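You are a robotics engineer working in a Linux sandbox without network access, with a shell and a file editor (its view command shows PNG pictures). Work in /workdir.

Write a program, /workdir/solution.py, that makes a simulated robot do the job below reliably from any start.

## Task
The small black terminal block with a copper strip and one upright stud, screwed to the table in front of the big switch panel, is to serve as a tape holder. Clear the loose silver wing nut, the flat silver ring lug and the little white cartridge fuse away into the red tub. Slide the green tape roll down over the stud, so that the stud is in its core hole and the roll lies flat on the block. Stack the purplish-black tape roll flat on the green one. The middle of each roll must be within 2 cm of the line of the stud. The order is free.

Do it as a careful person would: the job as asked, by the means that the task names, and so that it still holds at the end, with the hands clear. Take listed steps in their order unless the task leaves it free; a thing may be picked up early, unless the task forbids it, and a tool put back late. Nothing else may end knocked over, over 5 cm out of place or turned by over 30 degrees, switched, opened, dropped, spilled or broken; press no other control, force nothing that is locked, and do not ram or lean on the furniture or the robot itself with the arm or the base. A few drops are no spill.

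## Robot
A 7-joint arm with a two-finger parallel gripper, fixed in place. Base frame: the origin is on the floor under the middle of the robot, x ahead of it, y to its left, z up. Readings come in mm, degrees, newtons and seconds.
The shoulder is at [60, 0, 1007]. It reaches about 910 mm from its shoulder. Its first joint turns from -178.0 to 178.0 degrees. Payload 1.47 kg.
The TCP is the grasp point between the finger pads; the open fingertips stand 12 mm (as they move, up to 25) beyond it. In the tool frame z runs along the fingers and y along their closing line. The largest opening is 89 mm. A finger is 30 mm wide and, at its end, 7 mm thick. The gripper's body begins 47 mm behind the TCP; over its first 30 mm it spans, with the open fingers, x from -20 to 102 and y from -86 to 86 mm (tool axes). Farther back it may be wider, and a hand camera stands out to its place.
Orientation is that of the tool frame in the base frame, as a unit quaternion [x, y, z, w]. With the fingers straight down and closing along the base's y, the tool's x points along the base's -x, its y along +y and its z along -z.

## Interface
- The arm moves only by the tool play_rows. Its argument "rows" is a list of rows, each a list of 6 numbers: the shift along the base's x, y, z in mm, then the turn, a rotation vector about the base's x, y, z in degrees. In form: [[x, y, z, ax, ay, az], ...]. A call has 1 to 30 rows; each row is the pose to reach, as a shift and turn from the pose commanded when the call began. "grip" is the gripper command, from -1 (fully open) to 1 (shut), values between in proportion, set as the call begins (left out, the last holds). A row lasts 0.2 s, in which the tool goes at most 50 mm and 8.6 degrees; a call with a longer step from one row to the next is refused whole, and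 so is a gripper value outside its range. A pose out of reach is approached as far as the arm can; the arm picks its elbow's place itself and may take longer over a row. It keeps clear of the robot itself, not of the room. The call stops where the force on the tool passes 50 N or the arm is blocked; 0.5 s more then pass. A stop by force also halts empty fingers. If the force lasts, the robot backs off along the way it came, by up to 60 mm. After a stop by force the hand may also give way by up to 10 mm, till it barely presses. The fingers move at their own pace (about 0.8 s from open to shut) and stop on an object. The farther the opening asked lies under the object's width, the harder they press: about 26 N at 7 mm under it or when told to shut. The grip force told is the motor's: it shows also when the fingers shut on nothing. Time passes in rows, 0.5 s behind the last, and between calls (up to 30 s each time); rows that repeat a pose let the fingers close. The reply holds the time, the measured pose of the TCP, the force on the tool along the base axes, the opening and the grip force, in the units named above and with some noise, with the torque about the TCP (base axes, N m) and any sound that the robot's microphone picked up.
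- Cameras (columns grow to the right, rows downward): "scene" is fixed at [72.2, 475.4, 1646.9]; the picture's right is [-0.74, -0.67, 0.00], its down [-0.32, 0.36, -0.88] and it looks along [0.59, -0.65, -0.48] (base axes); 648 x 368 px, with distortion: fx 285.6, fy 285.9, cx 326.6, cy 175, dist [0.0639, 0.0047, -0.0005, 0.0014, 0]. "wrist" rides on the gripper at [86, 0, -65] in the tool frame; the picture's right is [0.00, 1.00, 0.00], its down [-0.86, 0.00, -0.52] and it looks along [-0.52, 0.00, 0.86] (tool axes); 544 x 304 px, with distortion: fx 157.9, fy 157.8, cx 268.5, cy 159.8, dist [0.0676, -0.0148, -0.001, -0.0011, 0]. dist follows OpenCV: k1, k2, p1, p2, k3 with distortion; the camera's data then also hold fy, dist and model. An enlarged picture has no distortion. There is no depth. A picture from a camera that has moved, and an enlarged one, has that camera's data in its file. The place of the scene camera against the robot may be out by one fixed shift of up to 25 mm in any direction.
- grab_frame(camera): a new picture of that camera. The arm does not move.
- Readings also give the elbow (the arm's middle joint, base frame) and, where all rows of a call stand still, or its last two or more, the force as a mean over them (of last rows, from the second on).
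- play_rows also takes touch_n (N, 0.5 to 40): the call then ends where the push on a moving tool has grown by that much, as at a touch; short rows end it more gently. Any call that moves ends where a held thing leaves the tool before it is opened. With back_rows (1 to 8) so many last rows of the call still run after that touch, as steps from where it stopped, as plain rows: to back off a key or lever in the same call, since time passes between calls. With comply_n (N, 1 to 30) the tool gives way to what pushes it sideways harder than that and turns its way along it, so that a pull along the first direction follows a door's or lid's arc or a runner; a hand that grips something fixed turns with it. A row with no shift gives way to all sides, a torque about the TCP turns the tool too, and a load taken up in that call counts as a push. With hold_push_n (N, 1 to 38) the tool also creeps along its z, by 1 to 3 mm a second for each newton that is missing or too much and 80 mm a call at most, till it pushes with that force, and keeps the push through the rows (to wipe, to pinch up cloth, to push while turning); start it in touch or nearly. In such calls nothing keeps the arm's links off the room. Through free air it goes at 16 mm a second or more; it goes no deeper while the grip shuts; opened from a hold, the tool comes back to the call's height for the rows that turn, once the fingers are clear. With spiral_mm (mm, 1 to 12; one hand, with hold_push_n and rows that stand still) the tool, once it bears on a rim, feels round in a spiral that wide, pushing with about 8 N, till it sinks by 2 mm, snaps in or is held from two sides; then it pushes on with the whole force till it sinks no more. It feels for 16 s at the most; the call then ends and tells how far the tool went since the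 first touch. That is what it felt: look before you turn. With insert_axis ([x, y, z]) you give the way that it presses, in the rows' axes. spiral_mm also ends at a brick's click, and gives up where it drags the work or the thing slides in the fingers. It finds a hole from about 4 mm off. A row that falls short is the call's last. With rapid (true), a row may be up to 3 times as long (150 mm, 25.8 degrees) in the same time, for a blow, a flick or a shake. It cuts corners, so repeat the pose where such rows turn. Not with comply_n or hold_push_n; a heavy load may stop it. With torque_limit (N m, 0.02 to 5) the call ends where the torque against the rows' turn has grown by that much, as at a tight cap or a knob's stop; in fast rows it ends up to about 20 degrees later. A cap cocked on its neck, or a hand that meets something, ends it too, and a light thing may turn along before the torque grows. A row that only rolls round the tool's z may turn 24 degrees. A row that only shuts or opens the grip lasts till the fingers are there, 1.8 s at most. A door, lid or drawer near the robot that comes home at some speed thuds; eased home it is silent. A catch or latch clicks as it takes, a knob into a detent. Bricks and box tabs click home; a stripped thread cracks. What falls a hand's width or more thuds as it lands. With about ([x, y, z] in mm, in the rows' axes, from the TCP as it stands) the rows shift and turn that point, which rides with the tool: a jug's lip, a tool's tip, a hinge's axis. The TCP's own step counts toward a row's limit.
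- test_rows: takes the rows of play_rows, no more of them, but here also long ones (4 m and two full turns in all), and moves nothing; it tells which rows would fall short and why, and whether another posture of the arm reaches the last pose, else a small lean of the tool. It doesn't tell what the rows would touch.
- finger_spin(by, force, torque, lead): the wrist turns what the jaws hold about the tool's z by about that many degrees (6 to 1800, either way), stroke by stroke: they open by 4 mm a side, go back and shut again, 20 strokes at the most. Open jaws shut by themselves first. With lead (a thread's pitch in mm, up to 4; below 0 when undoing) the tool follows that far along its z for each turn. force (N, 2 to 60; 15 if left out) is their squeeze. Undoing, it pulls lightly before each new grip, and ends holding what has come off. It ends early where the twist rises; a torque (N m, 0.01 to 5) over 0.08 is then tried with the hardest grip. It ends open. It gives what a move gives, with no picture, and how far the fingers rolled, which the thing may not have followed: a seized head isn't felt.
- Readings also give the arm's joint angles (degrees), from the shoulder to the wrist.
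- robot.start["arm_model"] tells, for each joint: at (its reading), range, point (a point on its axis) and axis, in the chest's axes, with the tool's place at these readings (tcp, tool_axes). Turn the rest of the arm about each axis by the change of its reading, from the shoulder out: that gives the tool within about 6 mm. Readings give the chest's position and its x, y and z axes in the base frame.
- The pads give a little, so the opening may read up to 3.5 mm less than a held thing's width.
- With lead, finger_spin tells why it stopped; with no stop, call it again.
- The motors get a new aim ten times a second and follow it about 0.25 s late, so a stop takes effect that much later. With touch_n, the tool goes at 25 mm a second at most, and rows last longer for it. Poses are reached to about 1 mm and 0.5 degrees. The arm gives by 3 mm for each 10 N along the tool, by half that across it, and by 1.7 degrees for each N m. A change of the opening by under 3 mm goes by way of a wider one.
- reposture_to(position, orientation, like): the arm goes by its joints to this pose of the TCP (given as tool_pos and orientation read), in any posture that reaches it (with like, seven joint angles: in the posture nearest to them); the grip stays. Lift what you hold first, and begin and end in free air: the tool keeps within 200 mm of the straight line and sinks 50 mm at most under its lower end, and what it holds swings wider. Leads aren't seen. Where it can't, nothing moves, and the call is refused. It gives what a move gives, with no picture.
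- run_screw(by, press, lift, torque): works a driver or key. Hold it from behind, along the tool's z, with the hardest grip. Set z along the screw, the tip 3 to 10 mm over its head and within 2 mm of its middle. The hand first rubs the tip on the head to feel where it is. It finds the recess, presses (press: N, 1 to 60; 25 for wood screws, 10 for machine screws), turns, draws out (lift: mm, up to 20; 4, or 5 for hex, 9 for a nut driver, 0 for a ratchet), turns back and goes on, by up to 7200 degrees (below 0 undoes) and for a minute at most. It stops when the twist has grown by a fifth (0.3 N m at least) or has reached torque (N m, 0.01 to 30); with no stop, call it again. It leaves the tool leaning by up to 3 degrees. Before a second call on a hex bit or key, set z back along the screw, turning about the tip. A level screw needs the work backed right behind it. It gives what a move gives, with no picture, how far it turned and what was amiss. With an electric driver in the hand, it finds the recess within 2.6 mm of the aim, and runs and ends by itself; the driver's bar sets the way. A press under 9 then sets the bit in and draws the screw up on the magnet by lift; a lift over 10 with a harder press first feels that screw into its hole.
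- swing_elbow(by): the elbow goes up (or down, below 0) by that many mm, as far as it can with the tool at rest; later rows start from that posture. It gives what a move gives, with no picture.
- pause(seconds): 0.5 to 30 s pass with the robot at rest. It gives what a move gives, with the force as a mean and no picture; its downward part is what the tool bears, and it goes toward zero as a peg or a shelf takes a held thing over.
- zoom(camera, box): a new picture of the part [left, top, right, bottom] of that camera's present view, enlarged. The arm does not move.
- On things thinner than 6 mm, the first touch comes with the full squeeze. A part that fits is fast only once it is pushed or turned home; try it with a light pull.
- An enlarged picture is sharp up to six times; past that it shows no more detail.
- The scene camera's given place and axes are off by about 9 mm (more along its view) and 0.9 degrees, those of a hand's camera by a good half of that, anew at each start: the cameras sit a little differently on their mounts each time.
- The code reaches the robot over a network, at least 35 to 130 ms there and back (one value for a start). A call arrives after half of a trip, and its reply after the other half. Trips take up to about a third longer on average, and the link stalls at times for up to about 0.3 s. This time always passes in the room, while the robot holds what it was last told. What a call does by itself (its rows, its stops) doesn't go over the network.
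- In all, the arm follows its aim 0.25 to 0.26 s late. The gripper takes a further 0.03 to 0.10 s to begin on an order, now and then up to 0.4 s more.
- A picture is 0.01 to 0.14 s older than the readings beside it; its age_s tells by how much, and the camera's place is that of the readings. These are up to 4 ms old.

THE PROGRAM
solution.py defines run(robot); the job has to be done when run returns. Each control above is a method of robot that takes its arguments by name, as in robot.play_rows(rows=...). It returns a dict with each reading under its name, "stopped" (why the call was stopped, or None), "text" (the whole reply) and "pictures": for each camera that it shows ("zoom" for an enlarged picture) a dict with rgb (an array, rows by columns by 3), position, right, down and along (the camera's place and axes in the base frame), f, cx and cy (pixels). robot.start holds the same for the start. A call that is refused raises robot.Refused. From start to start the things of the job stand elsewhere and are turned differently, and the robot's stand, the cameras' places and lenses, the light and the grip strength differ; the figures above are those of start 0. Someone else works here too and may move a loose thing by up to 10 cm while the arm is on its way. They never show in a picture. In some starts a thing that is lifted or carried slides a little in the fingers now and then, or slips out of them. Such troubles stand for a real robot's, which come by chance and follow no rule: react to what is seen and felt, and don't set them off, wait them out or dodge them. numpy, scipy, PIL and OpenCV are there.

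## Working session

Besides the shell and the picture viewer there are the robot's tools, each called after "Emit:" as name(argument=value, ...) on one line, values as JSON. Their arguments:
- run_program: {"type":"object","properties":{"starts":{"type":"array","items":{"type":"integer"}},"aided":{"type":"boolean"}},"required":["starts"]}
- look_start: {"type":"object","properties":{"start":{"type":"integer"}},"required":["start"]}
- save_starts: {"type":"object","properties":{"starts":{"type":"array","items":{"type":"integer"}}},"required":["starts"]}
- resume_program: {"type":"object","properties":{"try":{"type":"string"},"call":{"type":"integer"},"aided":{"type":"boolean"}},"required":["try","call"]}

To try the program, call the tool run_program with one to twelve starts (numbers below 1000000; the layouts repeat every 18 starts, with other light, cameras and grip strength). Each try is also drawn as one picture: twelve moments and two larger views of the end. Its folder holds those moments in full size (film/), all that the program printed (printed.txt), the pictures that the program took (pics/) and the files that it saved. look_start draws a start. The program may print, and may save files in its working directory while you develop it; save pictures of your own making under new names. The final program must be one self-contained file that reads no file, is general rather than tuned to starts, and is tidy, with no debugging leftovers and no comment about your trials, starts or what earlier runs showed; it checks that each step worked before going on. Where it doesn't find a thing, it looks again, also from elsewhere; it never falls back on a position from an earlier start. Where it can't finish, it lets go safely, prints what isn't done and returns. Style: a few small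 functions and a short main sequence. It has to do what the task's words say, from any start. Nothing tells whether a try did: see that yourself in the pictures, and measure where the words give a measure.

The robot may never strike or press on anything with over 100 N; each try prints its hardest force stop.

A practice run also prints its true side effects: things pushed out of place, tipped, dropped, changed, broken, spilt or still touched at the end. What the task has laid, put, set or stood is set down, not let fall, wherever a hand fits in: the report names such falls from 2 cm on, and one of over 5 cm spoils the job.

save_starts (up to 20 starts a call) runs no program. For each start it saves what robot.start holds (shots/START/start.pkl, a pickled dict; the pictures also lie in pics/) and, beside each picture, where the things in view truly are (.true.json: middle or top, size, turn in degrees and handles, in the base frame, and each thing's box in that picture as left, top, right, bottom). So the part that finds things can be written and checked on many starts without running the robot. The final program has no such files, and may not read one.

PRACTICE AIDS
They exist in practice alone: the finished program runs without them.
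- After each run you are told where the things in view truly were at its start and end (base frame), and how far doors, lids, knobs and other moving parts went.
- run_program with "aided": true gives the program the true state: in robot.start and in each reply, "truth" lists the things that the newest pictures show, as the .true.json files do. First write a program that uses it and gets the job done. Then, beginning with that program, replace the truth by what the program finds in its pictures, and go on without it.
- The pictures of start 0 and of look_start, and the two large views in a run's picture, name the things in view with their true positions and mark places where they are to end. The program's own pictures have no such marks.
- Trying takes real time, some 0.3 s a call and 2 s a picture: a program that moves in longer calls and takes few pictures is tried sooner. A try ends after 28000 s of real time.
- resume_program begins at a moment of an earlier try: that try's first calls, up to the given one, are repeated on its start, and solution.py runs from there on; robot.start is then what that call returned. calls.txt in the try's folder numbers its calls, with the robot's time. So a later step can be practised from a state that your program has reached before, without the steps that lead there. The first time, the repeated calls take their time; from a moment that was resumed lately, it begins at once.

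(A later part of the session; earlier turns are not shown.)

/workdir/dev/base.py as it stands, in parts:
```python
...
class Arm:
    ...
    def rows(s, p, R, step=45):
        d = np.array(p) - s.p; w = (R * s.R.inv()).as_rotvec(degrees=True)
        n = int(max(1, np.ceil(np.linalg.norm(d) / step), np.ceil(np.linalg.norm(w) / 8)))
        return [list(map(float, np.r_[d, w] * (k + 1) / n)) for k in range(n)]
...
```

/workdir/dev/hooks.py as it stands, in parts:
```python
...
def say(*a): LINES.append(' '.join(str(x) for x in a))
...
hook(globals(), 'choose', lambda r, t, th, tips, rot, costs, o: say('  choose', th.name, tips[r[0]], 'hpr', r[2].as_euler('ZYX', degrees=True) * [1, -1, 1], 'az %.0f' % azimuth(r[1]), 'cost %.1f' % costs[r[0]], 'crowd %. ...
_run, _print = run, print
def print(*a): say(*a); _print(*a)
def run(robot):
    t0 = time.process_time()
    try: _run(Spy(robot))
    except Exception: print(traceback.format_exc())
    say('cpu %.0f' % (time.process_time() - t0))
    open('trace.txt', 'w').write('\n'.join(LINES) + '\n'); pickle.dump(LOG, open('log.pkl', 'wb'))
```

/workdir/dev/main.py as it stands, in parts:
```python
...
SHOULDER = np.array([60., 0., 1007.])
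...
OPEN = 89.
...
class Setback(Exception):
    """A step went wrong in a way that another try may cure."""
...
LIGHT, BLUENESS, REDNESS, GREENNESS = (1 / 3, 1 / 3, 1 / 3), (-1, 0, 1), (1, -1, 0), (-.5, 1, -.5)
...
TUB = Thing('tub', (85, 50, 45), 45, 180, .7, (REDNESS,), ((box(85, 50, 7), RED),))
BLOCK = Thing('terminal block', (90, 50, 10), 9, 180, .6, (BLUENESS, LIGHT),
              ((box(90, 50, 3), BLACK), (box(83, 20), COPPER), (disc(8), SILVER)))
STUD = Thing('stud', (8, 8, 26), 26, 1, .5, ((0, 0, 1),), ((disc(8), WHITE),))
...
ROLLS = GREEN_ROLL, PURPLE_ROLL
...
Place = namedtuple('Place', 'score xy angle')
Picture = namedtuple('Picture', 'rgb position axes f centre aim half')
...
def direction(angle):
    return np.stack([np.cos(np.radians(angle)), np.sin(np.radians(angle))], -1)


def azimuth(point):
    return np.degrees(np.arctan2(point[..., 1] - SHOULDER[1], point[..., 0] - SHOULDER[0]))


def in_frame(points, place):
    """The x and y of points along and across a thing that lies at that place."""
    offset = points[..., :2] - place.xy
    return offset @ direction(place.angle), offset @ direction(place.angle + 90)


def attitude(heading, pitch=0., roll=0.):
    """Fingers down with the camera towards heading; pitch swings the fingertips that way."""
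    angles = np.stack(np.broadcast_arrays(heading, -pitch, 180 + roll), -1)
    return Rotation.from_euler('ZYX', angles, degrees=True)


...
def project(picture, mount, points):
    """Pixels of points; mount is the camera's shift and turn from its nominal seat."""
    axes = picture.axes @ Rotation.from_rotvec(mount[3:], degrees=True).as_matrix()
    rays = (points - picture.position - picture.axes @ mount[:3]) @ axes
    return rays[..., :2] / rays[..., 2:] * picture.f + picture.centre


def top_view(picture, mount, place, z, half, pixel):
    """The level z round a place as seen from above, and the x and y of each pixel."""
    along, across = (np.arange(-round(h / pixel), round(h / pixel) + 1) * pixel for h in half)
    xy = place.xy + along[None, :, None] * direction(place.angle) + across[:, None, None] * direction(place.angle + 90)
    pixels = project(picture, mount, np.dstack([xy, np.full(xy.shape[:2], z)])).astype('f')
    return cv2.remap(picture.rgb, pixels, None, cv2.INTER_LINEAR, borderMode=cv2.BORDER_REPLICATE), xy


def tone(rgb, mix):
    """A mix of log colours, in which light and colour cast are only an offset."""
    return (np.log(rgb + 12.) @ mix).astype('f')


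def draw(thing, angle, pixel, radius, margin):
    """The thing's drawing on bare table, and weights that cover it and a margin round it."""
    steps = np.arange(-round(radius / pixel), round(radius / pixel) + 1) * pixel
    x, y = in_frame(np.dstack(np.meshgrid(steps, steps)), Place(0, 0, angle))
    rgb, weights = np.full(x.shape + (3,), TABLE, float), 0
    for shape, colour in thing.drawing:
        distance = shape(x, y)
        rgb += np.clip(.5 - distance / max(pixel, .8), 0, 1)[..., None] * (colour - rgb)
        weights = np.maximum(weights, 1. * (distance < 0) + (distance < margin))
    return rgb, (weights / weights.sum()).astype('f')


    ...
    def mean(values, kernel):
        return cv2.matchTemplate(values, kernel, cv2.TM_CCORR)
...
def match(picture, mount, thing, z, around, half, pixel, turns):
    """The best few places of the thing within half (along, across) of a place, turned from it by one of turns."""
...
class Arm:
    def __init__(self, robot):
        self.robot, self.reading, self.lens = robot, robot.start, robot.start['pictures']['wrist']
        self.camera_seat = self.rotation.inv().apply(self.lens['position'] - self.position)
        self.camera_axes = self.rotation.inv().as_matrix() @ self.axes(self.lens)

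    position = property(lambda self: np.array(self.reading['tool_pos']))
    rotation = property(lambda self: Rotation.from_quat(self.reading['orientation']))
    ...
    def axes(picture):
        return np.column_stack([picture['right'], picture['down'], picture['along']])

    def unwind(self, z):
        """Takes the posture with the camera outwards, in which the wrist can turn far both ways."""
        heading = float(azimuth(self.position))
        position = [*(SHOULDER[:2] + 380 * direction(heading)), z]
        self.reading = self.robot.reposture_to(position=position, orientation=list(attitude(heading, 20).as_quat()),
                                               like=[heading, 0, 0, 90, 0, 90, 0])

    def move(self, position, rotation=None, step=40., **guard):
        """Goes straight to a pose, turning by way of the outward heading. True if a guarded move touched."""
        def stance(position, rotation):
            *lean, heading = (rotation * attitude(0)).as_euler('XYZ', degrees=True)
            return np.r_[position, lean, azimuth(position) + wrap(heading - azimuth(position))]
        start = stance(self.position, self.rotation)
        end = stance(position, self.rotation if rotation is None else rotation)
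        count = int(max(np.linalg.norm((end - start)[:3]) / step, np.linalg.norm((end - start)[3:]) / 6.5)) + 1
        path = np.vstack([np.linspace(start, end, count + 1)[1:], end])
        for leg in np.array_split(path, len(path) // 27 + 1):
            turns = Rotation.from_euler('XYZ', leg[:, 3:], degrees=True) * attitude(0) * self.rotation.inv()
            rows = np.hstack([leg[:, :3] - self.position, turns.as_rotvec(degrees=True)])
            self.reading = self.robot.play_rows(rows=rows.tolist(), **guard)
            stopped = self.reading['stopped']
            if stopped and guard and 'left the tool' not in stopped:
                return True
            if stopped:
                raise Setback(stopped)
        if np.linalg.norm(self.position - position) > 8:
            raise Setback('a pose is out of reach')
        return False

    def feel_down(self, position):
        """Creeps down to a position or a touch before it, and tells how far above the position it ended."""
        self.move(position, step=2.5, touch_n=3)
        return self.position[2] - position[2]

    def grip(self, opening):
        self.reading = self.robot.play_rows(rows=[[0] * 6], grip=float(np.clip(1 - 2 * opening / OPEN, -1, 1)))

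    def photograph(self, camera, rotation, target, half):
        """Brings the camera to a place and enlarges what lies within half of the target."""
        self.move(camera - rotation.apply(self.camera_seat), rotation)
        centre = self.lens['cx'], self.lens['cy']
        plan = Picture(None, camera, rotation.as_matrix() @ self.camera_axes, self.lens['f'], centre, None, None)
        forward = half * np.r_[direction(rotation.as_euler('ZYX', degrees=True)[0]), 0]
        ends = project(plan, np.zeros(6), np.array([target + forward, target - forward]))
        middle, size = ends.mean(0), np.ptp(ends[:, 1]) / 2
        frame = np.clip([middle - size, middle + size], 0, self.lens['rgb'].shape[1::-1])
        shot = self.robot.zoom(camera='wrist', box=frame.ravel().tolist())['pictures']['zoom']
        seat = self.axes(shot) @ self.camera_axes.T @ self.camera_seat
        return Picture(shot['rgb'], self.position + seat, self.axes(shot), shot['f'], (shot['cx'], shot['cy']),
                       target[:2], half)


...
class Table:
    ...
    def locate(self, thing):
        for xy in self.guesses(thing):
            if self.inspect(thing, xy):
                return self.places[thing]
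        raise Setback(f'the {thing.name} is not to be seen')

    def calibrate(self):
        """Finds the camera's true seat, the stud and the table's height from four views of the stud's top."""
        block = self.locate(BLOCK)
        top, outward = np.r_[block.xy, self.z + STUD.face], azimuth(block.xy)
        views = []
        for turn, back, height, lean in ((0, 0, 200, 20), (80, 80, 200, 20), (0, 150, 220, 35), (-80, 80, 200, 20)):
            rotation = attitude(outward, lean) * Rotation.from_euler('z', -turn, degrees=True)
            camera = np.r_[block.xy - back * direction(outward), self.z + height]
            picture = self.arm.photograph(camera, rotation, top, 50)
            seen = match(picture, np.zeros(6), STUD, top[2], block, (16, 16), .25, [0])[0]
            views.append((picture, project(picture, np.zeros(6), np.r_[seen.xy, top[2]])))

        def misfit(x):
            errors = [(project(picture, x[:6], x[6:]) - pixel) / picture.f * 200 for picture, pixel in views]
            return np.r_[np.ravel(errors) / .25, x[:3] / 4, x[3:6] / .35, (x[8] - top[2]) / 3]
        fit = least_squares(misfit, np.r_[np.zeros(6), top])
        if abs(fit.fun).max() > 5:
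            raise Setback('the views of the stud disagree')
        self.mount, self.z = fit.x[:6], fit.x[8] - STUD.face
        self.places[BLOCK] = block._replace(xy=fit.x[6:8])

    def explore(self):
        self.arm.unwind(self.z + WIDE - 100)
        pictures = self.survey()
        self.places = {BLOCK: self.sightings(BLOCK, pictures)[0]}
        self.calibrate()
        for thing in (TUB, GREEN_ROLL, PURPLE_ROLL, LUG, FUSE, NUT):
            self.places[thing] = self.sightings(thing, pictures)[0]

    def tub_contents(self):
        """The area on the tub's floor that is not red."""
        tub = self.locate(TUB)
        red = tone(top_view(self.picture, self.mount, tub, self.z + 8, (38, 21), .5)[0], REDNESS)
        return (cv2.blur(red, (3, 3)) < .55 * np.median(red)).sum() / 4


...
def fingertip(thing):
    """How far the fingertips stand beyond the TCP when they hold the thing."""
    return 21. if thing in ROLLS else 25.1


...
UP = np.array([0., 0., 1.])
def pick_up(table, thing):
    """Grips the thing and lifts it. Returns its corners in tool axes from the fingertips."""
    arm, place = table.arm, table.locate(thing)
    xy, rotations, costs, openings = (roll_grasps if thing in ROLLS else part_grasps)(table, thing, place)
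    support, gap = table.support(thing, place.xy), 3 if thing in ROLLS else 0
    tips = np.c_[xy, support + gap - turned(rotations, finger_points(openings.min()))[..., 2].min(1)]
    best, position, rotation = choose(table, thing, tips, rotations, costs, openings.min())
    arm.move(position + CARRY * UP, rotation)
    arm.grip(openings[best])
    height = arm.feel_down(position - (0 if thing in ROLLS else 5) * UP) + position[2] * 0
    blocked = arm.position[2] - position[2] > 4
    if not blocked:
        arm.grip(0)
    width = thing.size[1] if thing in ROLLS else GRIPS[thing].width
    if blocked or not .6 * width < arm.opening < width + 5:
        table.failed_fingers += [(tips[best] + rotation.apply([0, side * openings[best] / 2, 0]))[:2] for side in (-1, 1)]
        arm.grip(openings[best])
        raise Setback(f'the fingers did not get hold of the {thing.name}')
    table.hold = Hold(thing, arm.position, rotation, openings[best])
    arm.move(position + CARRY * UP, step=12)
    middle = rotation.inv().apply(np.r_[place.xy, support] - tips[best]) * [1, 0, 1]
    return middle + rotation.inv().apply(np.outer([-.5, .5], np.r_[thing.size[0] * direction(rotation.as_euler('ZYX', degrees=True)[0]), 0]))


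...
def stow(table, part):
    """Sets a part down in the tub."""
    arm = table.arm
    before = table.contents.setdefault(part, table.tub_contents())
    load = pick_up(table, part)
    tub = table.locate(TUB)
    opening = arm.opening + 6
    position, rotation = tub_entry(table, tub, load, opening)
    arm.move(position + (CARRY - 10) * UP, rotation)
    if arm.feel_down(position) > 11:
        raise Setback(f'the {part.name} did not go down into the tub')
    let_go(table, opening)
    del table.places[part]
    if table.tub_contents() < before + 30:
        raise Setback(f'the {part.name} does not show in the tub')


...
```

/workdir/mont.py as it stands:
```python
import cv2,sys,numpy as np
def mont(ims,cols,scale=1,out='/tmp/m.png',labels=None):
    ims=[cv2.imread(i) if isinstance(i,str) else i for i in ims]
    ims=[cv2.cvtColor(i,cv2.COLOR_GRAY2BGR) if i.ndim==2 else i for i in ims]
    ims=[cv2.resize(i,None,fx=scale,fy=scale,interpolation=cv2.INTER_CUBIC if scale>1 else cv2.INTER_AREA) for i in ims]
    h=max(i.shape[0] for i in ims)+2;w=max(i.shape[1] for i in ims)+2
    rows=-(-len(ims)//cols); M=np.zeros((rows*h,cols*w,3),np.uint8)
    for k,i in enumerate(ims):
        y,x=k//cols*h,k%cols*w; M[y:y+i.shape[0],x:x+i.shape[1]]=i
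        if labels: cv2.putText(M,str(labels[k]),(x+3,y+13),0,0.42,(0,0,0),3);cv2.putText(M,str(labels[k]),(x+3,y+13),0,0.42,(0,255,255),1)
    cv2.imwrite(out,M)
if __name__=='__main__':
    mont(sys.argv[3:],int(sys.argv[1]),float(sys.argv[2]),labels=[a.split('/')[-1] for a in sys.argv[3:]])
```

View /tmp/m.png

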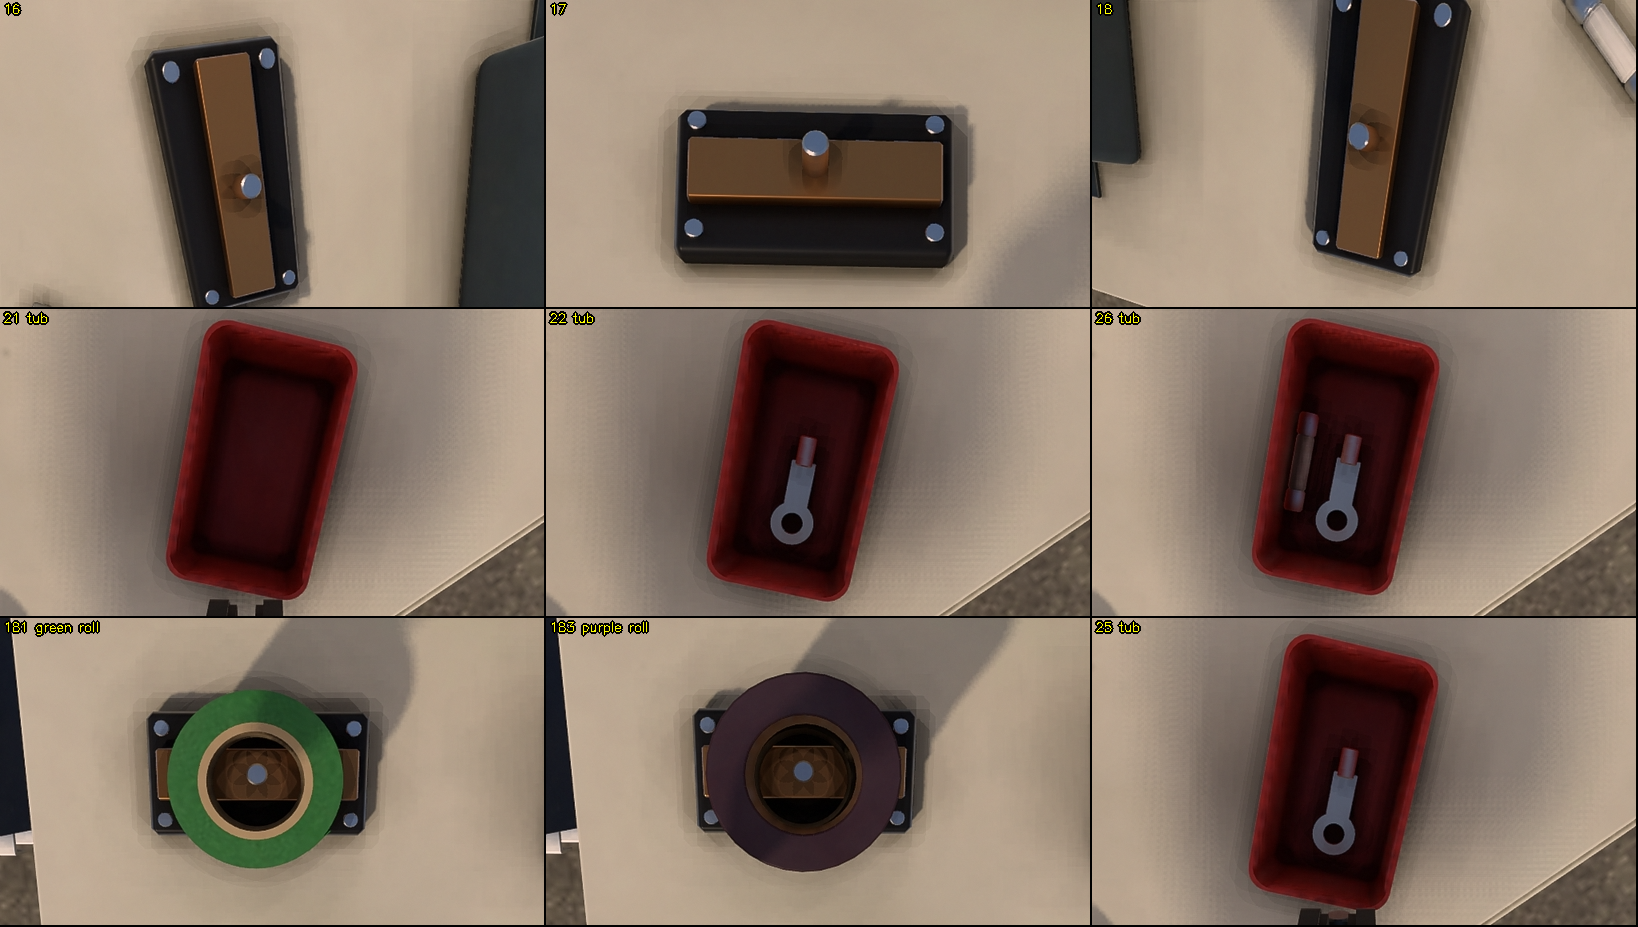

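```bash
cd /workdir/dev; python3 - <<'E'
s=open('main.py').read()
def rep(a,b,n=1):
    global s
    assert s.count(a)>=1,a
    s=s.replace(a,b)
rep("(90, 50, 10), 9, 180","(90, 50, 14.5), 12, 180")
rep("weights = np.maximum(weights, 1. * (distance < 0) + (distance < margin))","weights = np.maximum(weights, (distance > -7) * (1. * (distance < 0) + (distance < margin)))")
rep("weights that cover it and a margin round it","weights that cover its edges and a margin round them")
rep("""        self.camera_axes = self.rotation.inv().as_matrix() @ self.axes(self.lens)
""","""        self.camera_axes = self.rotation.inv().as_matrix() @ self.axes(self.lens)
        self.aim = self.position                # the position last commanded, from which rows count
""")
rep("""                                               like=[heading, 0, 0, 90, 0, 90, 0])
""","""                                               like=[heading, 0, 0, 90, 0, 90, 0])
        self.aim = self.position
""")
rep("start = stance(self.position, self.rotation)","start = stance(self.aim, self.rotation)")
a=s.index("            rows = np.hstack([leg");b=s.index("    def feel_down")
s=s[:a]+'''            rows = np.hstack([leg[:, :3] - self.aim, turns.as_rotvec(degrees=True)])
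            self.reading = self.robot.play_rows(rows=rows.tolist(), **guard)
            stopped, short = self.reading['stopped'], np.linalg.norm(self.position - leg[-1, :3]) > 5
            self.aim = self.position if stopped or short else leg[-1, :3]
            if stopped and guard and 'left the tool' not in stopped:
                return
            if stopped or short:
                raise Setback(stopped or 'a pose is out of reach')

'''+s[b:]
rep(" True if a guarded move touched.","")
rep("""        self.move(camera - rotation.apply(self.camera_seat), rotation)
""","""        if abs(self.reading['joint angles'][2]) > 25:
            self.reading = self.robot.swing_elbow(by=300)
        self.move(camera - rotation.apply(self.camera_seat), rotation)
""")
a=s.index("    def calibrate");b=s.index("    def explore")
s=s[:a]+'''    def feel_height(self):
        """Finds the table's height by a light touch on the block's copper strip."""
        block = self.locate(BLOCK)
        outward = block.angle - 90 * np.sign(in_frame(SHOULDER, block)[1])
        rotation, spot = attitude(outward, 20), block.xy + 22 * direction(block.angle) - 4 * direction(outward)
        position = np.r_[spot, self.z + BLOCK.size[2]] - rotation.apply([-15, 0, fingertip(BLOCK)])
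        self.arm.move(position + 50 * UP, rotation)
        self.arm.grip(0)
        height = self.arm.feel_down(position - 15 * UP)
        self.arm.move(position + 50 * UP)
        self.arm.grip(OPEN)
        if height < 2:
            raise Setback('the fingers did not meet the block')
        self.z += height - 15

    def calibrate(self):
        """Finds the camera's true seat and the stud's place from four views of the stud's top."""
        block = self.places[BLOCK]
        z, outward = self.z + STUD.face, azimuth(block.xy)
        views = []
        for turn, back, height, lean in ((0, 0, 200, 20), (80, 80, 200, 20), (0, 150, 220, 35), (-80, 80, 200, 20)):
            rotation = attitude(outward, lean) * Rotation.from_euler('z', -turn, degrees=True)
            camera = np.r_[block.xy - back * direction(outward), self.z + height]
            picture = self.arm.photograph(camera, rotation, np.r_[block.xy, z], 50)
            seen = match(picture, np.zeros(6), STUD, z, block, (16, 16), .25, [0])[0]
            views.append((picture, project(picture, np.zeros(6), np.r_[seen.xy, z])))

        def misfit(x):
            errors = [(project(picture, x[:6], np.r_[x[6:], z]) - pixel) / picture.f for picture, pixel in views]
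            return np.r_[np.ravel(errors) / .0015, x[:3] / 4, x[3:6] / .35]
        fit = least_squares(misfit, np.r_[np.zeros(6), block.xy])
        if abs(fit.fun).max() > 5:
            raise Setback('the views of the stud disagree')
        self.mount, self.places[BLOCK] = fit.x[:6], block._replace(xy=fit.x[6:])

'''+s[b:]
rep("        self.calibrate()\n","        self.feel_height()\n        self.calibrate()\n")
rep("    height = arm.feel_down(position - (0 if thing in ROLLS else 5) * UP) + position[2] * 0\n","    arm.feel_down(position - (0 if thing in ROLLS else 5) * UP)\n")
rep("""    before = table.contents.setdefault(part, table.tub_contents())
""","""    contents = table.tub_contents()
    enough = table.contents.setdefault(part, contents) + 30
    if contents > enough:                       # it has slipped out of the fingers into the tub
        table.places.pop(part, None)
        return
""")
rep("< before + 30","< enough")
rep("< 17:","< 15:")
open('main.py','w').write(s)
h=open('hooks.py').read()
h=h.replace("_run, _print","ERR = []\nhook(Arm, 'move', lambda r, a, p, *x, **k: ERR.append(np.r_[a.position - p, a.reading['joint angles'], bool(k.get('touch_n'))]))\n_run, _print")
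h=h.replace("    say('cpu","    e = np.array(ERR); say('move err rms', np.sqrt((e[e[:, -1] == 0, :3] ** 2).mean(0)), 'joints', e[:, 3:10].min(0), e[:, 3:10].max(0))\n    say('cpu")
open('hooks.py','w').write(h)
E
cat main.py hooks.py > ../solution.py; python3 -c "import main"
```

```text
(no output)
```

Emit:
run_program(starts=[0,6], aided=true)

```text
start 0: the program ran to its end; ended at 544 s after 358 calls; force stops 0; side effects: none; picture: runs/011_start0/film.png
truly, at the start (base frame, mm): wing nut middle [495.0, -14.0, 949.0], turned 114.0 degrees; dead cell tub middle [483.0, -314.0, 962.0], turned 42.0 degrees; ring lug middle [581.0, -188.0, 943.0], turned 60.0 degrees; cartridge fuse middle [667.0, -39.0, 943.0], turned -35.0 degrees; insulating tape middle [585.0, -24.0, 949.0], turned -33.0 degrees; terminal post middle [740.0, 0.0, 953.0], turned -90.0 degrees; tape roll middle [475.0, -141.0, 950.0], turned -77.0 degrees
truly, at the end (base frame, mm): dead cell tub middle [483.0, -314.0, 962.0], turned 42.0 degrees; insulating tape middle [741.0, -1.0, 964.0], turned -36.0 degrees; terminal post middle [740.0, 0.0, 953.0], turned -90.0 degrees; tape roll middle [740.0, 0.0, 984.0], turned -58.0 degrees; machine screw middle [722.0, -154.0, 948.0], turned -102.0 degrees; machine screw middle [755.0, -154.0, 948.0], turned -82.0 degrees; screw tray middle [740.0, -180.0, 951.0], turned -90.0 degrees; machine screw middle [724.0, -196.0, 948.0], turned -92.0 degrees; machine screw middle [757.0, -196.0, 948.0], turned -72.0 degrees; main switch middle [920.0, -25.0, 1028.0], turned to 0.0 degrees (shut 0.0, open 90.0); blower switch middle [909.0, -160.0, 1020.0], turned to -15.0 degrees (shut -15.0, open 15.0); AA cell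 middle [717.0, -320.0, 951.0], turned -90.0 degrees; AA cell middle [740.0, -320.0, 951.0], turned -90.0 degrees; cell tray middle [740.0, -320.0, 951.0], turned -90.0 degrees; AA cell middle [763.0, -320.0, 951.0], turned -90.0 degrees; blower fan middle [1060.0, -130.0, 1034.0], turned to 0.0 degrees (shut 0.0, open 360.0)
truly, parts that move: main switch turns from 0 (shut) to 90 (open) degrees: 0 at the start, 0 to 0 on the way, 0 at the end; nav lamp switch turns from -15 (shut) to 15 (open) degrees: -15 at the start, -15 to -15 on the way, -15 at the end; blower switch turns from -15 (shut) to 15 (open) degrees: -15 at the start, -15 to -15 on the way, -15 at the end; test key slides from 0 (shut) to 3 (open) mm: -0 at the start, -0 to -0 on the way, -0 at the end; blower fan turns from 0 (shut) to 360 (open) degrees: 0 at the start, 0 to 0 on the way, 0 at the end; top tool cabinet drawer slides from 0 (shut) to 375 (open) mm: 0 at the start, 0 to 0 on the way, 0 at the end
Setback: the wing nut does not show in the tub
Setback: the wing nut is not to be seen
Setback: the wing nut is not to be seen
Setback: the wing nut is not to be seen
Setback: the wing nut is not to be seen

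start 6: the program ran to its end; ended at 238 s after 139 calls; force stops 0; side effects: none; picture: runs/011_start6/film.png
truly, at the start (base frame, mm): wing nut middle [513.0, -413.0, 949.0], turned -27.0 degrees; dead cell tub middle [572.0, -268.0, 962.0], turned 176.0 degrees; ring lug middle [699.0, -92.0, 943.0], turned 143.0 degrees; insulating tape middle [620.0, -80.0, 949.0], turned -90.0 degrees; terminal post middle [790.0, -50.0, 953.0], turned -90.0 degrees; tape roll middle [687.0, -267.0, 950.0], turned 81.0 degrees
truly, at the end (base frame, mm): dead cell tub middle [611.0, -196.0, 962.0], turned 174.0 degrees; insulating tape middle [790.0, -50.0, 964.0], turned -84.0 degrees; terminal post middle [790.0, -50.0, 953.0], turned -90.0 degrees; tape roll middle [789.0, -50.0, 984.0], turned 97.0 degrees; machine screw middle [772.0, -204.0, 948.0], turned -102.0 degrees; machine screw middle [805.0, -204.0, 948.0], turned -82.0 degrees; screw tray middle [790.0, -230.0, 951.0], turned -90.0 degrees; machine screw middle [774.0, -246.0, 948.0], turned -92.0 degrees; machine screw middle [807.0, -246.0, 948.0], turned -72.0 degrees; main switch middle [970.0, -75.0, 1028.0], turned to 0.0 degrees (shut 0.0, open 90.0); nav lamp switch middle [959.0, -150.0, 1020.0], turned to -15.0 degrees (shut -15.0, open 15.0); blower switch middle [959.0, -210.0, 1020.0], turned to -15.0 degrees (shut -15.0, open 15.0); AA cell middle [767.0, -370.0, 951.0], turned -90.0 degrees; AA cell middle [790.0, -370.0, 951.0], turned -90.0 degrees; cell tray middle [790.0, -370.0, 951.0], turned -90.0 degrees; AA cell middle [813.0, -370.0, 951.0], turned -90.0 degrees
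truly, parts that move: main switch turns from 0 (shut) to 90 (open) degrees: 0 at the start, 0 to 0 on the way, 0 at the end; nav lamp switch turns from -15 (shut) to 15 (open) degrees: -15 at the start, -15 to -15 on the way, -15 at the end; blower switch turns from -15 (shut) to 15 (open) degrees: -15 at the start, -15 to -15 on the way, -15 at the end; float switch turns from 0 (shut) to 35 (open) degrees: -0 at the start, -0 to -0 on the way, -0 at the end
```

```bash
cd /workdir; cat runs/011_start*/trace.txt
```

```text
  sight 14 terminal block 0.82 [742.5   7.5] err [2.5 7.5] 0 z953.0 tilt0 next 0.47 [504.9 151.3]
  [36 p14] inspect terminal block [742.5   7.5] -> ('0.76', '[741.9   5.7]', 91) err [1.9 5.7] 1 z953.0 tilt0
  shut 0.0 21.2 [ 742.8   27.7 1033.3]
  [40] feel 15.0 [ 0.2 -0.1 15. ] w 0.0
calib [ 6.2  3.8 -4.7  0.3  0.2  0.1] z 940.0 err [-0.3  0.1] 1 z953.0 tilt0
  sight 14 tub 0.68 [ 479.8 -309.5] err [-3.2  4.5] -4 z962.0 tilt0 next 0.45 [722.  289.8]
  sight 14 green roll 0.92 [585.  -22.5] err [0.  1.5] 0 z949.0 tilt0 next 0.32 [317.5 528. ]
  sight 14 purple roll 0.89 [ 475. -140.] err [0. 1.] 0 z950.0 tilt0 next 0.49 [ 487.2 -325.9]
  sight 14 ring lug 0.85 [ 582.3 -187.8] err [1.3 0.2] -2 z943.0 tilt0 next 0.55 [486.5 401.1]
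  sight 14 fuse 0.78 [667.5 -38.8] err [0.5 0.2] -5 z943.0 tilt0 next 0.62 [399.7 251.6]
  sight 14 wing nut 0.77 [495.  -12.5] err [0.  1.5] 66 z949.0 tilt0 next 0.64 [ 576.5 -201.9]
  [54 p19] inspect tub [ 479.8 -309.5] -> ('0.89', '[ 482.8 -314. ]', 132) err [-0.2 -0. ] -0 z962.0 tilt0
  contents 0.0
  [56 p20] inspect ring lug [ 582.3 -187.8] -> ('0.86', '[ 580.6 -188.1]', 60) err [-0.4 -0.1] 0 z943.0 tilt0
  choose ring lug [ 595.  -162.9  943.9] hpr [ 60.2  15.  180. ] az -18 cost 4.9 crowd 0.0
  [60] feel 5.4 [0.  0.5 5.4] w 18.1
  shut 6.1 25.1 [ 591.8 -168.1  968.4]
  [64 p21] inspect tub [ 482.8 -314. ] -> ('0.94', '[ 482.8 -313.2]', 131) err [-0.2  0.8] -1 z962.0 tilt0
  choose tub [ 495.  -327.1  955.9] hpr [ -48.6   15.  -180. ] az -37 cost 8.2 crowd 0.0
  [66] feel -0.5 [-0.2  0.4 -0.5] w 6.1
  [71 p22] inspect tub [ 482.8 -313.2] -> ('0.93', '[ 482.8 -314. ]', 131) err [-0.2 -0. ] -1 z962.0 tilt0
  contents 521.25
  [73 p23] inspect tub [ 482.8 -314. ] -> ('0.93', '[ 482.8 -314. ]', 131) err [-0.2 -0. ] -1 z962.0 tilt0
  contents 528.0
  [75 p24] inspect fuse [667.5 -38.8] -> ('0.86', '[666.5 -38.9]', 144) err [-0.5  0.1] -1 z943.0 tilt0
  choose fuse [674.7 -44.7 943.9] hpr [ -35.6   15.  -180. ] az -4 cost 3.0 crowd 0.0
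  [79] feel 5.0 [-0.9  0.2  5. ] w 17.8
  shut 6.4 25.3 [668.5 -40.7 968. ]
  [84 p25] inspect tub [ 482.8 -314. ] -> ('0.94', '[ 482.8 -314. ]', 131) err [-0.2 -0. ] -1 z962.0 tilt0
  choose tub [ 487.9 -319.9  955.9] hpr [ -48.6   15.  -180. ] az -37 cost 8.8 crowd 0.0
  [86] feel -0.5 [ 1.  -0.8 -0.5] w 6.0
  [91 p26] inspect tub [ 482.8 -314. ] -> ('0.94', '[ 482.4 -313.6]', 131) err [-0.6  0.4] -1 z962.0 tilt0
  contents 748.75
  [93 p27] inspect tub [ 482.4 -313.6] -> ('0.94', '[ 482.8 -314. ]', 131) err [-0.2 -0. ] -1 z962.0 tilt0
  contents 736.75
  [95 p28] inspect wing nut [495.  -12.5] -> ('0.92', '[495.  -14.1]', 114) err [-0.  -0.1] 0 z949.0 tilt0
  choose wing nut [505.3 -36.9 943.9] hpr [-65.6 -15.  180. ] az -5 cost 5.5 crowd 0.0
  [99] feel 5.3 [ 1.7 -0.3  5.3] w 13.6
  shut 3.0 23.0 [508.8 -43.9 968.3]
  [103 p29] inspect tub [ 482.8 -314. ] -> ('0.93', '[ 482.8 -314. ]', 131) err [-0.2 -0. ] -1 z962.0 tilt0
  choose tub [ 491.  -323.4  959.9] hpr [ -48.6  -10.  -180. ] az -37 cost 2.1 crowd 0.0
  [105] feel -1.0 [-0.6  0.2 -1. ] w 2.5
  [110 p30] inspect tub [ 482.8 -314. ] -> ('0.92', '[ 482.4 -313.6]', 131) err [-0.6  0.4] -1 z962.0 tilt0
  contents 741.5
Setback: the wing nut does not show in the tub
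  [115 p31] inspect tub [ 482.4 -313.6] -> ('0.93', '[ 482.8 -314. ]', 131) err [-0.2 -0. ] -1 z962.0 tilt0
  contents 755.75
  sight 14 wing nut 0.48 [ 775.5 -270.2] err [301.5  35.8] 7 z956.0 tilt0 next 0.44 [524.3 424.4]
  [150 p46] inspect wing nut [ 775.5 -270.2] -> None 
  [152 p47] inspect wing nut [524.3 424.4] -> None 
  [155 p48] inspect wing nut [233.  485.8] -> None 
  [158 p49] inspect wing nut [-32.8 535.7] -> None 
  [161 p50] inspect wing nut [502.3 447.7] -> None 
Setback: the wing nut is not to be seen
  [166 p51] inspect tub [ 482.8 -314. ] -> ('0.90', '[ 482.8 -314. ]', 131) err [-0.2 -0. ] -1 z962.0 tilt0
  contents 764.5
  sight 14 wing nut 0.45 [523.7 426.1] err [ 49.7 732.1] -77 z956.0 tilt0 next 0.44 [ 777.2 -269.8]
  [202 p66] inspect wing nut [523.7 426.1] -> None 
  [205 p67] inspect wing nut [ 777.2 -269.8] -> None 
  [208 p68] inspect wing nut [206.2 313.9] -> None 
  [211 p69] inspect wing nut [ 710.1 -367.9] -> None 
  [216 p71] inspect wing nut [ 758.8 -187.5] -> None 
Setback: the wing nut is not to be seen
  [221 p72] inspect tub [ 482.8 -314. ] -> ('0.93', '[ 482.4 -313.6]', 131) err [-0.6  0.4] -1 z962.0 tilt0
  contents 747.75
  sight 14 wing nut 0.45 [523.2 425. ] err [ 49.2 731. ] -77 z956.0 tilt0 next 0.44 [ 760.  -187.5]
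  [258 p87] inspect wing nut [523.2 425. ] -> None 
  [264 p89] inspect wing nut [ 760.  -187.5] -> None 
  [266 p90] inspect wing nut [501.1 448.2] -> None 
  [269 p91] inspect wing nut [ 775.5 -270.2] -> None 
  [271 p92] inspect wing nut [231.9 486.4] -> None 
Setback: the wing nut is not to be seen
  [277 p93] inspect tub [ 482.4 -313.6] -> ('0.93', '[ 482.8 -314. ]', 131) err [-0.2 -0. ] -1 z962.0 tilt0
  contents 741.0
  sight 14 wing nut 0.46 [ 775.5 -270.2] err [301.5  35.8] 57 z956.0 tilt0 next 0.44 [523.7 426.1]
  [314 p108] inspect wing nut [ 775.5 -270.2] -> None 
  [316 p109] inspect wing nut [523.7 426.1] -> None 
  [318 p110] inspect wing nut [502.3 447.7] -> None 
  [320 p111] inspect wing nut [-32.8 535.7] -> None 
  [323 p112] inspect wing nut [ 711.  -269.7] -> None 
Setback: the wing nut is not to be seen
  [329 p113] inspect tub [ 482.8 -314. ] -> ('0.92', '[ 482.8 -314. ]', 131) err [-0.2 -0. ] -1 z962.0 tilt0
  contents 767.0
  [332 p114] inspect green roll [585.  -22.5] -> ('0.96', '[584.9 -23.8]', -2) err [-0.1  0.2] -0 z949.0 tilt0
  choose green roll [584.9 -23.8 945.6] hpr [  0.  10. 180.] az -3 cost 2.0 crowd 0.0
  [335] feel -0.4 [-1.5 -0.7 -0.4] w 82.1
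  shut 62.0 26.2 [579.9 -24.6 966.3]
  [339] feel 6.7 [-0.6 -0.8  6.7] w 61.6
  [344 p115] inspect green roll [739.7   0.1] -> ('0.94', '[740.3  -0.5]', 0) err [-0.7  0.5] 0 z964.0 tilt0
  [346 p116] inspect purple roll [ 475. -140.] -> ('0.90', '[ 474.6 -141.1]', -19) err [-0.4 -0.1] 0 z950.0 tilt0
  choose purple roll [ 474.6 -141.1  945.6] hpr [ -20.   10. -180.] az -19 cost 2.0 crowd 0.0
  [349] feel 0.3 [-0.3  0.2  0.3] w 81.3
  shut 60.2 25.9 [ 471.  -139.7  966.9]
  [353] feel 6.6 [-0.2 -0.2  6.6] w 60.2
  [358 p117] inspect purple roll [739.7   0.1] -> ('0.81', '[739.7   0.1]', 0) err [-0.3  0.1] 0 z984.0 tilt0
move err rms [1.2 1.1 1.1] joints [-74.1 -74.6 -59.4  59.8 -30.8  29.6 -86.6] [ 80.   38.4  65.3 151.9  83.   96.1  98.3]
cpu 11
  sight 14 terminal block 0.81 [785.  -52.5] err [-5.  -2.5] 0 z953.0 tilt0 next 0.45 [526.7 135.4]
  [37 p14] inspect terminal block [785.  -52.5] -> ('0.81', '[786.2 -52.6]', 90) err [-3.8 -2.6] -0 z953.0 tilt0
  shut 0.0 22.3 [ 787.5  -31.4 1033.3]
  [41] feel 14.8 [-0.8 -0.5 14.8] w 0.0
calib [-3.1 -3.1  1.7  0.5  0.1  0.3] z 939.8 err [-0.2 -0. ] -0 z953.0 tilt0
  sight 14 tub 0.81 [ 573.6 -267.9] err [1.6 0.1] 2 z962.0 tilt0 next 0.50 [ 570.  -222.5]
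  sight 14 green roll 0.91 [622.5 -77.5] err [2.5 2.5] 0 z949.0 tilt0 next 0.35 [323.2 522.5]
  sight 14 purple roll 0.83 [ 688.1 -268.7] err [ 1.1 -1.7] 0 z950.0 tilt0 next 0.57 [ 571.5 -243. ]
  sight 14 ring lug 0.81 [701.2 -91.2] err [2.2 0.8] -3 z943.0 tilt0 next 0.55 [691.7 272.4]
  sight 14 fuse 0.73 [ 852.5 -136.2] err [0.5 0.8] 1 z943.0 tilt0 next 0.65 [488.  140.7]
  sight 14 wing nut 0.74 [ 512.1 -413.7] err [-0.9 -0.7] -7 z949.0 tilt0 next 0.55 [ 709.9 -104. ]
  [53 p19] inspect tub [ 573.6 -267.9] -> ('0.91', '[ 571.7 -268.6]', 86) err [-0.3 -0.6] 0 z962.0 tilt0
  contents 68.75
  [55 p20] inspect ring lug [701.2 -91.2] -> ('0.88', '[700.1 -92. ]', 142) err [ 1.1 -0. ] -1 z943.0 tilt0
  choose ring lug [693.  -86.5 943.7] hpr [ -38.1   15.  -180. ] az -7 cost 4.9 crowd 0.0
  [59] feel 5.4 [ 0.2 -0.1  5.4] w 17.7
  shut 6.2 26.8 [688.1 -82.6 968.3]
  [65 p22] inspect tub [ 571.7 -268.6] -> ('0.89', '[ 610.6 -196.3]', 84) err [ 0.6 -0.3] -1 z962.0 tilt0
  choose tub [ 611.  -192.2  955.7] hpr [-95.9  15.  180. ] az -19 cost 8.4 crowd 0.0
  [67] feel -0.5 [ 0.4  0.4 -0.5] w 6.2
  [72 p23] inspect tub [ 610.6 -196.3] -> ('0.93', '[ 611.2 -196.4]', 84) err [ 0.2 -0.4] 0 z962.0 tilt0
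  contents 522.5
  [74 p24] inspect tub [ 611.2 -196.4] -> ('0.93', '[ 611.2 -196.4]', 84) err [ 0.2 -0.4] 0 z962.0 tilt0
  contents 514.75
  [76 p25] inspect fuse [ 852.5 -136.2] -> ('0.65', '[ 852.  -136.8]', 20) err [-0.   0.2] 1 z943.0 tilt0
  choose fuse [ 852.4 -138.2  948.4] hpr [ 12.2  35.  180. ] az -10 cost 12.0 crowd 0.0
  [80] feel 5.4 [ 0.4 -0.2  5.4] w 19.4
  shut 6.6 27.7 [ 838.7 -141.3  969.1]
  [84 p26] inspect tub [ 611.2 -196.4] -> ('0.92', '[ 611.2 -196.4]', 84) err [ 0.2 -0.4] 0 z962.0 tilt0
  choose tub [ 610.6 -201.8  962.1] hpr [ -95.6   30.  -180. ] az -19 cost 10.2 crowd 0.0
  [86] feel -0.0 [ 0.   0.7 -0. ] w 6.6
  [91 p27] inspect tub [ 611.2 -196.4] -> ('0.92', '[ 611.2 -196.4]', 84) err [ 0.2 -0.4] 0 z962.0 tilt0
  contents 739.25
  [93 p28] inspect tub [ 611.2 -196.4] -> ('0.92', '[ 611.2 -196.4]', 84) err [ 0.2 -0.4] 0 z962.0 tilt0
  contents 743.0
  [95 p29] inspect wing nut [ 512.1 -413.7] -> ('0.90', '[ 513.1 -413.2]', -26) err [ 0.1 -0.2] 1 z949.0 tilt0
  choose wing nut [ 535.5 -424.4  943.7] hpr [-26.5  15.  180. ] az -42 cost 5.5 crowd 0.0
  [99] feel 5.3 [-0.2  0.3  5.3] w 13.7
  shut 2.8 24.6 [ 529.5 -421.2  968. ]
  [103 p30] inspect tub [ 611.2 -196.4] -> ('0.91', '[ 611.2 -196.4]', 84) err [ 0.2 -0.4] 0 z962.0 tilt0
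  choose tub [ 609.6 -212.1  955.7] hpr [-95.6  15.  180. ] az -20 cost 1.6 crowd 0.0
  [105] feel -0.0 [ 0. -0. -0.] w 2.8
  [110 p31] inspect tub [ 611.2 -196.4] -> ('0.91', '[ 611.3 -195.8]', 84) err [0.3 0.2] 0 z962.0 tilt0
  contents 867.0
  [112 p32] inspect green roll [622.5 -77.5] -> ('0.96', '[620.3 -79.7]', -8) err [0.3 0.3] 0 z949.0 tilt0
  choose green roll [620.3 -79.7 947.9] hpr [ -10.   20. -180.] az -8 cost 4.0 crowd 0.0
  [115] feel 0.2 [ 0.2 -0.   0.2] w 81.5
  shut 60.7 27.5 [613.4 -78.6 968. ]
  [119] feel 6.5 [-0.1 -0.5  6.5] w 60.7
  [124 p33] inspect green roll [789.8 -50. ] -> ('0.94', '[789.8 -50.6]', -4) err [-0.2 -0.6] 0 z964.0 tilt0
  [127 p34] inspect purple roll [ 688.1 -268.7] -> ('0.80', '[ 687.1 -267.6]', -23) err [ 0.1 -0.6] -0 z950.0 tilt0
  choose purple roll [ 687.1 -267.6  947.9] hpr [ -20.   20. -180.] az -23 cost 4.0 crowd 0.0
  [130] feel 0.1 [0.3 0.5 0.1] w 81.8
  shut 59.0 27.6 [ 680.8 -264.6  968.1]
  [134] feel 6.6 [0.  0.3 6.6] w 59.0
  [139 p35] inspect purple roll [789.8 -50. ] -> ('0.81', '[789.2 -50. ]', -4) err [ 0.2 -0. ] 0 z984.0 tilt0
move err rms [0.6 0.6 0.6] joints [-88.2 -48.  -56.4  53.4 -38.7  28.1 -85.3] [ 73.4  48.4  29.6 127.1  32.1  88.6 103.3]
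cpu 6
```

```bash
cd /workdir/dev; cat > tv.py <<'E'
import sys,pickle,glob;sys.path.insert(0,'/workdir')
from mont import mont
from main import *
out=[];lab=[]
for d in sys.argv[1:]:
    L=pickle.load(open(d+'/log.pkl','rb')); C=[l for l in L if 'contents' in l][:6]
    for l in C:
        p=Picture(**l['pic']); rgb=top_view(p,l['mount'],Place(*l['place']),l['z']+8,(42,24),.33)[0]
        red=tone(rgb,REDNESS); g=tone(rgb,(0,.5,.5))
        out.append(np.vstack([np.clip(rgb[...,::-1]*2.,0,255).astype('u1'),np.dstack([np.clip(red*200,0,255).astype('u1')]*3)])); lab.append(str(l['contents']))
mont(out,6,1,labels=lab)
E
python3 tv.py ../runs/011_start*
```

```text
(no output)
```

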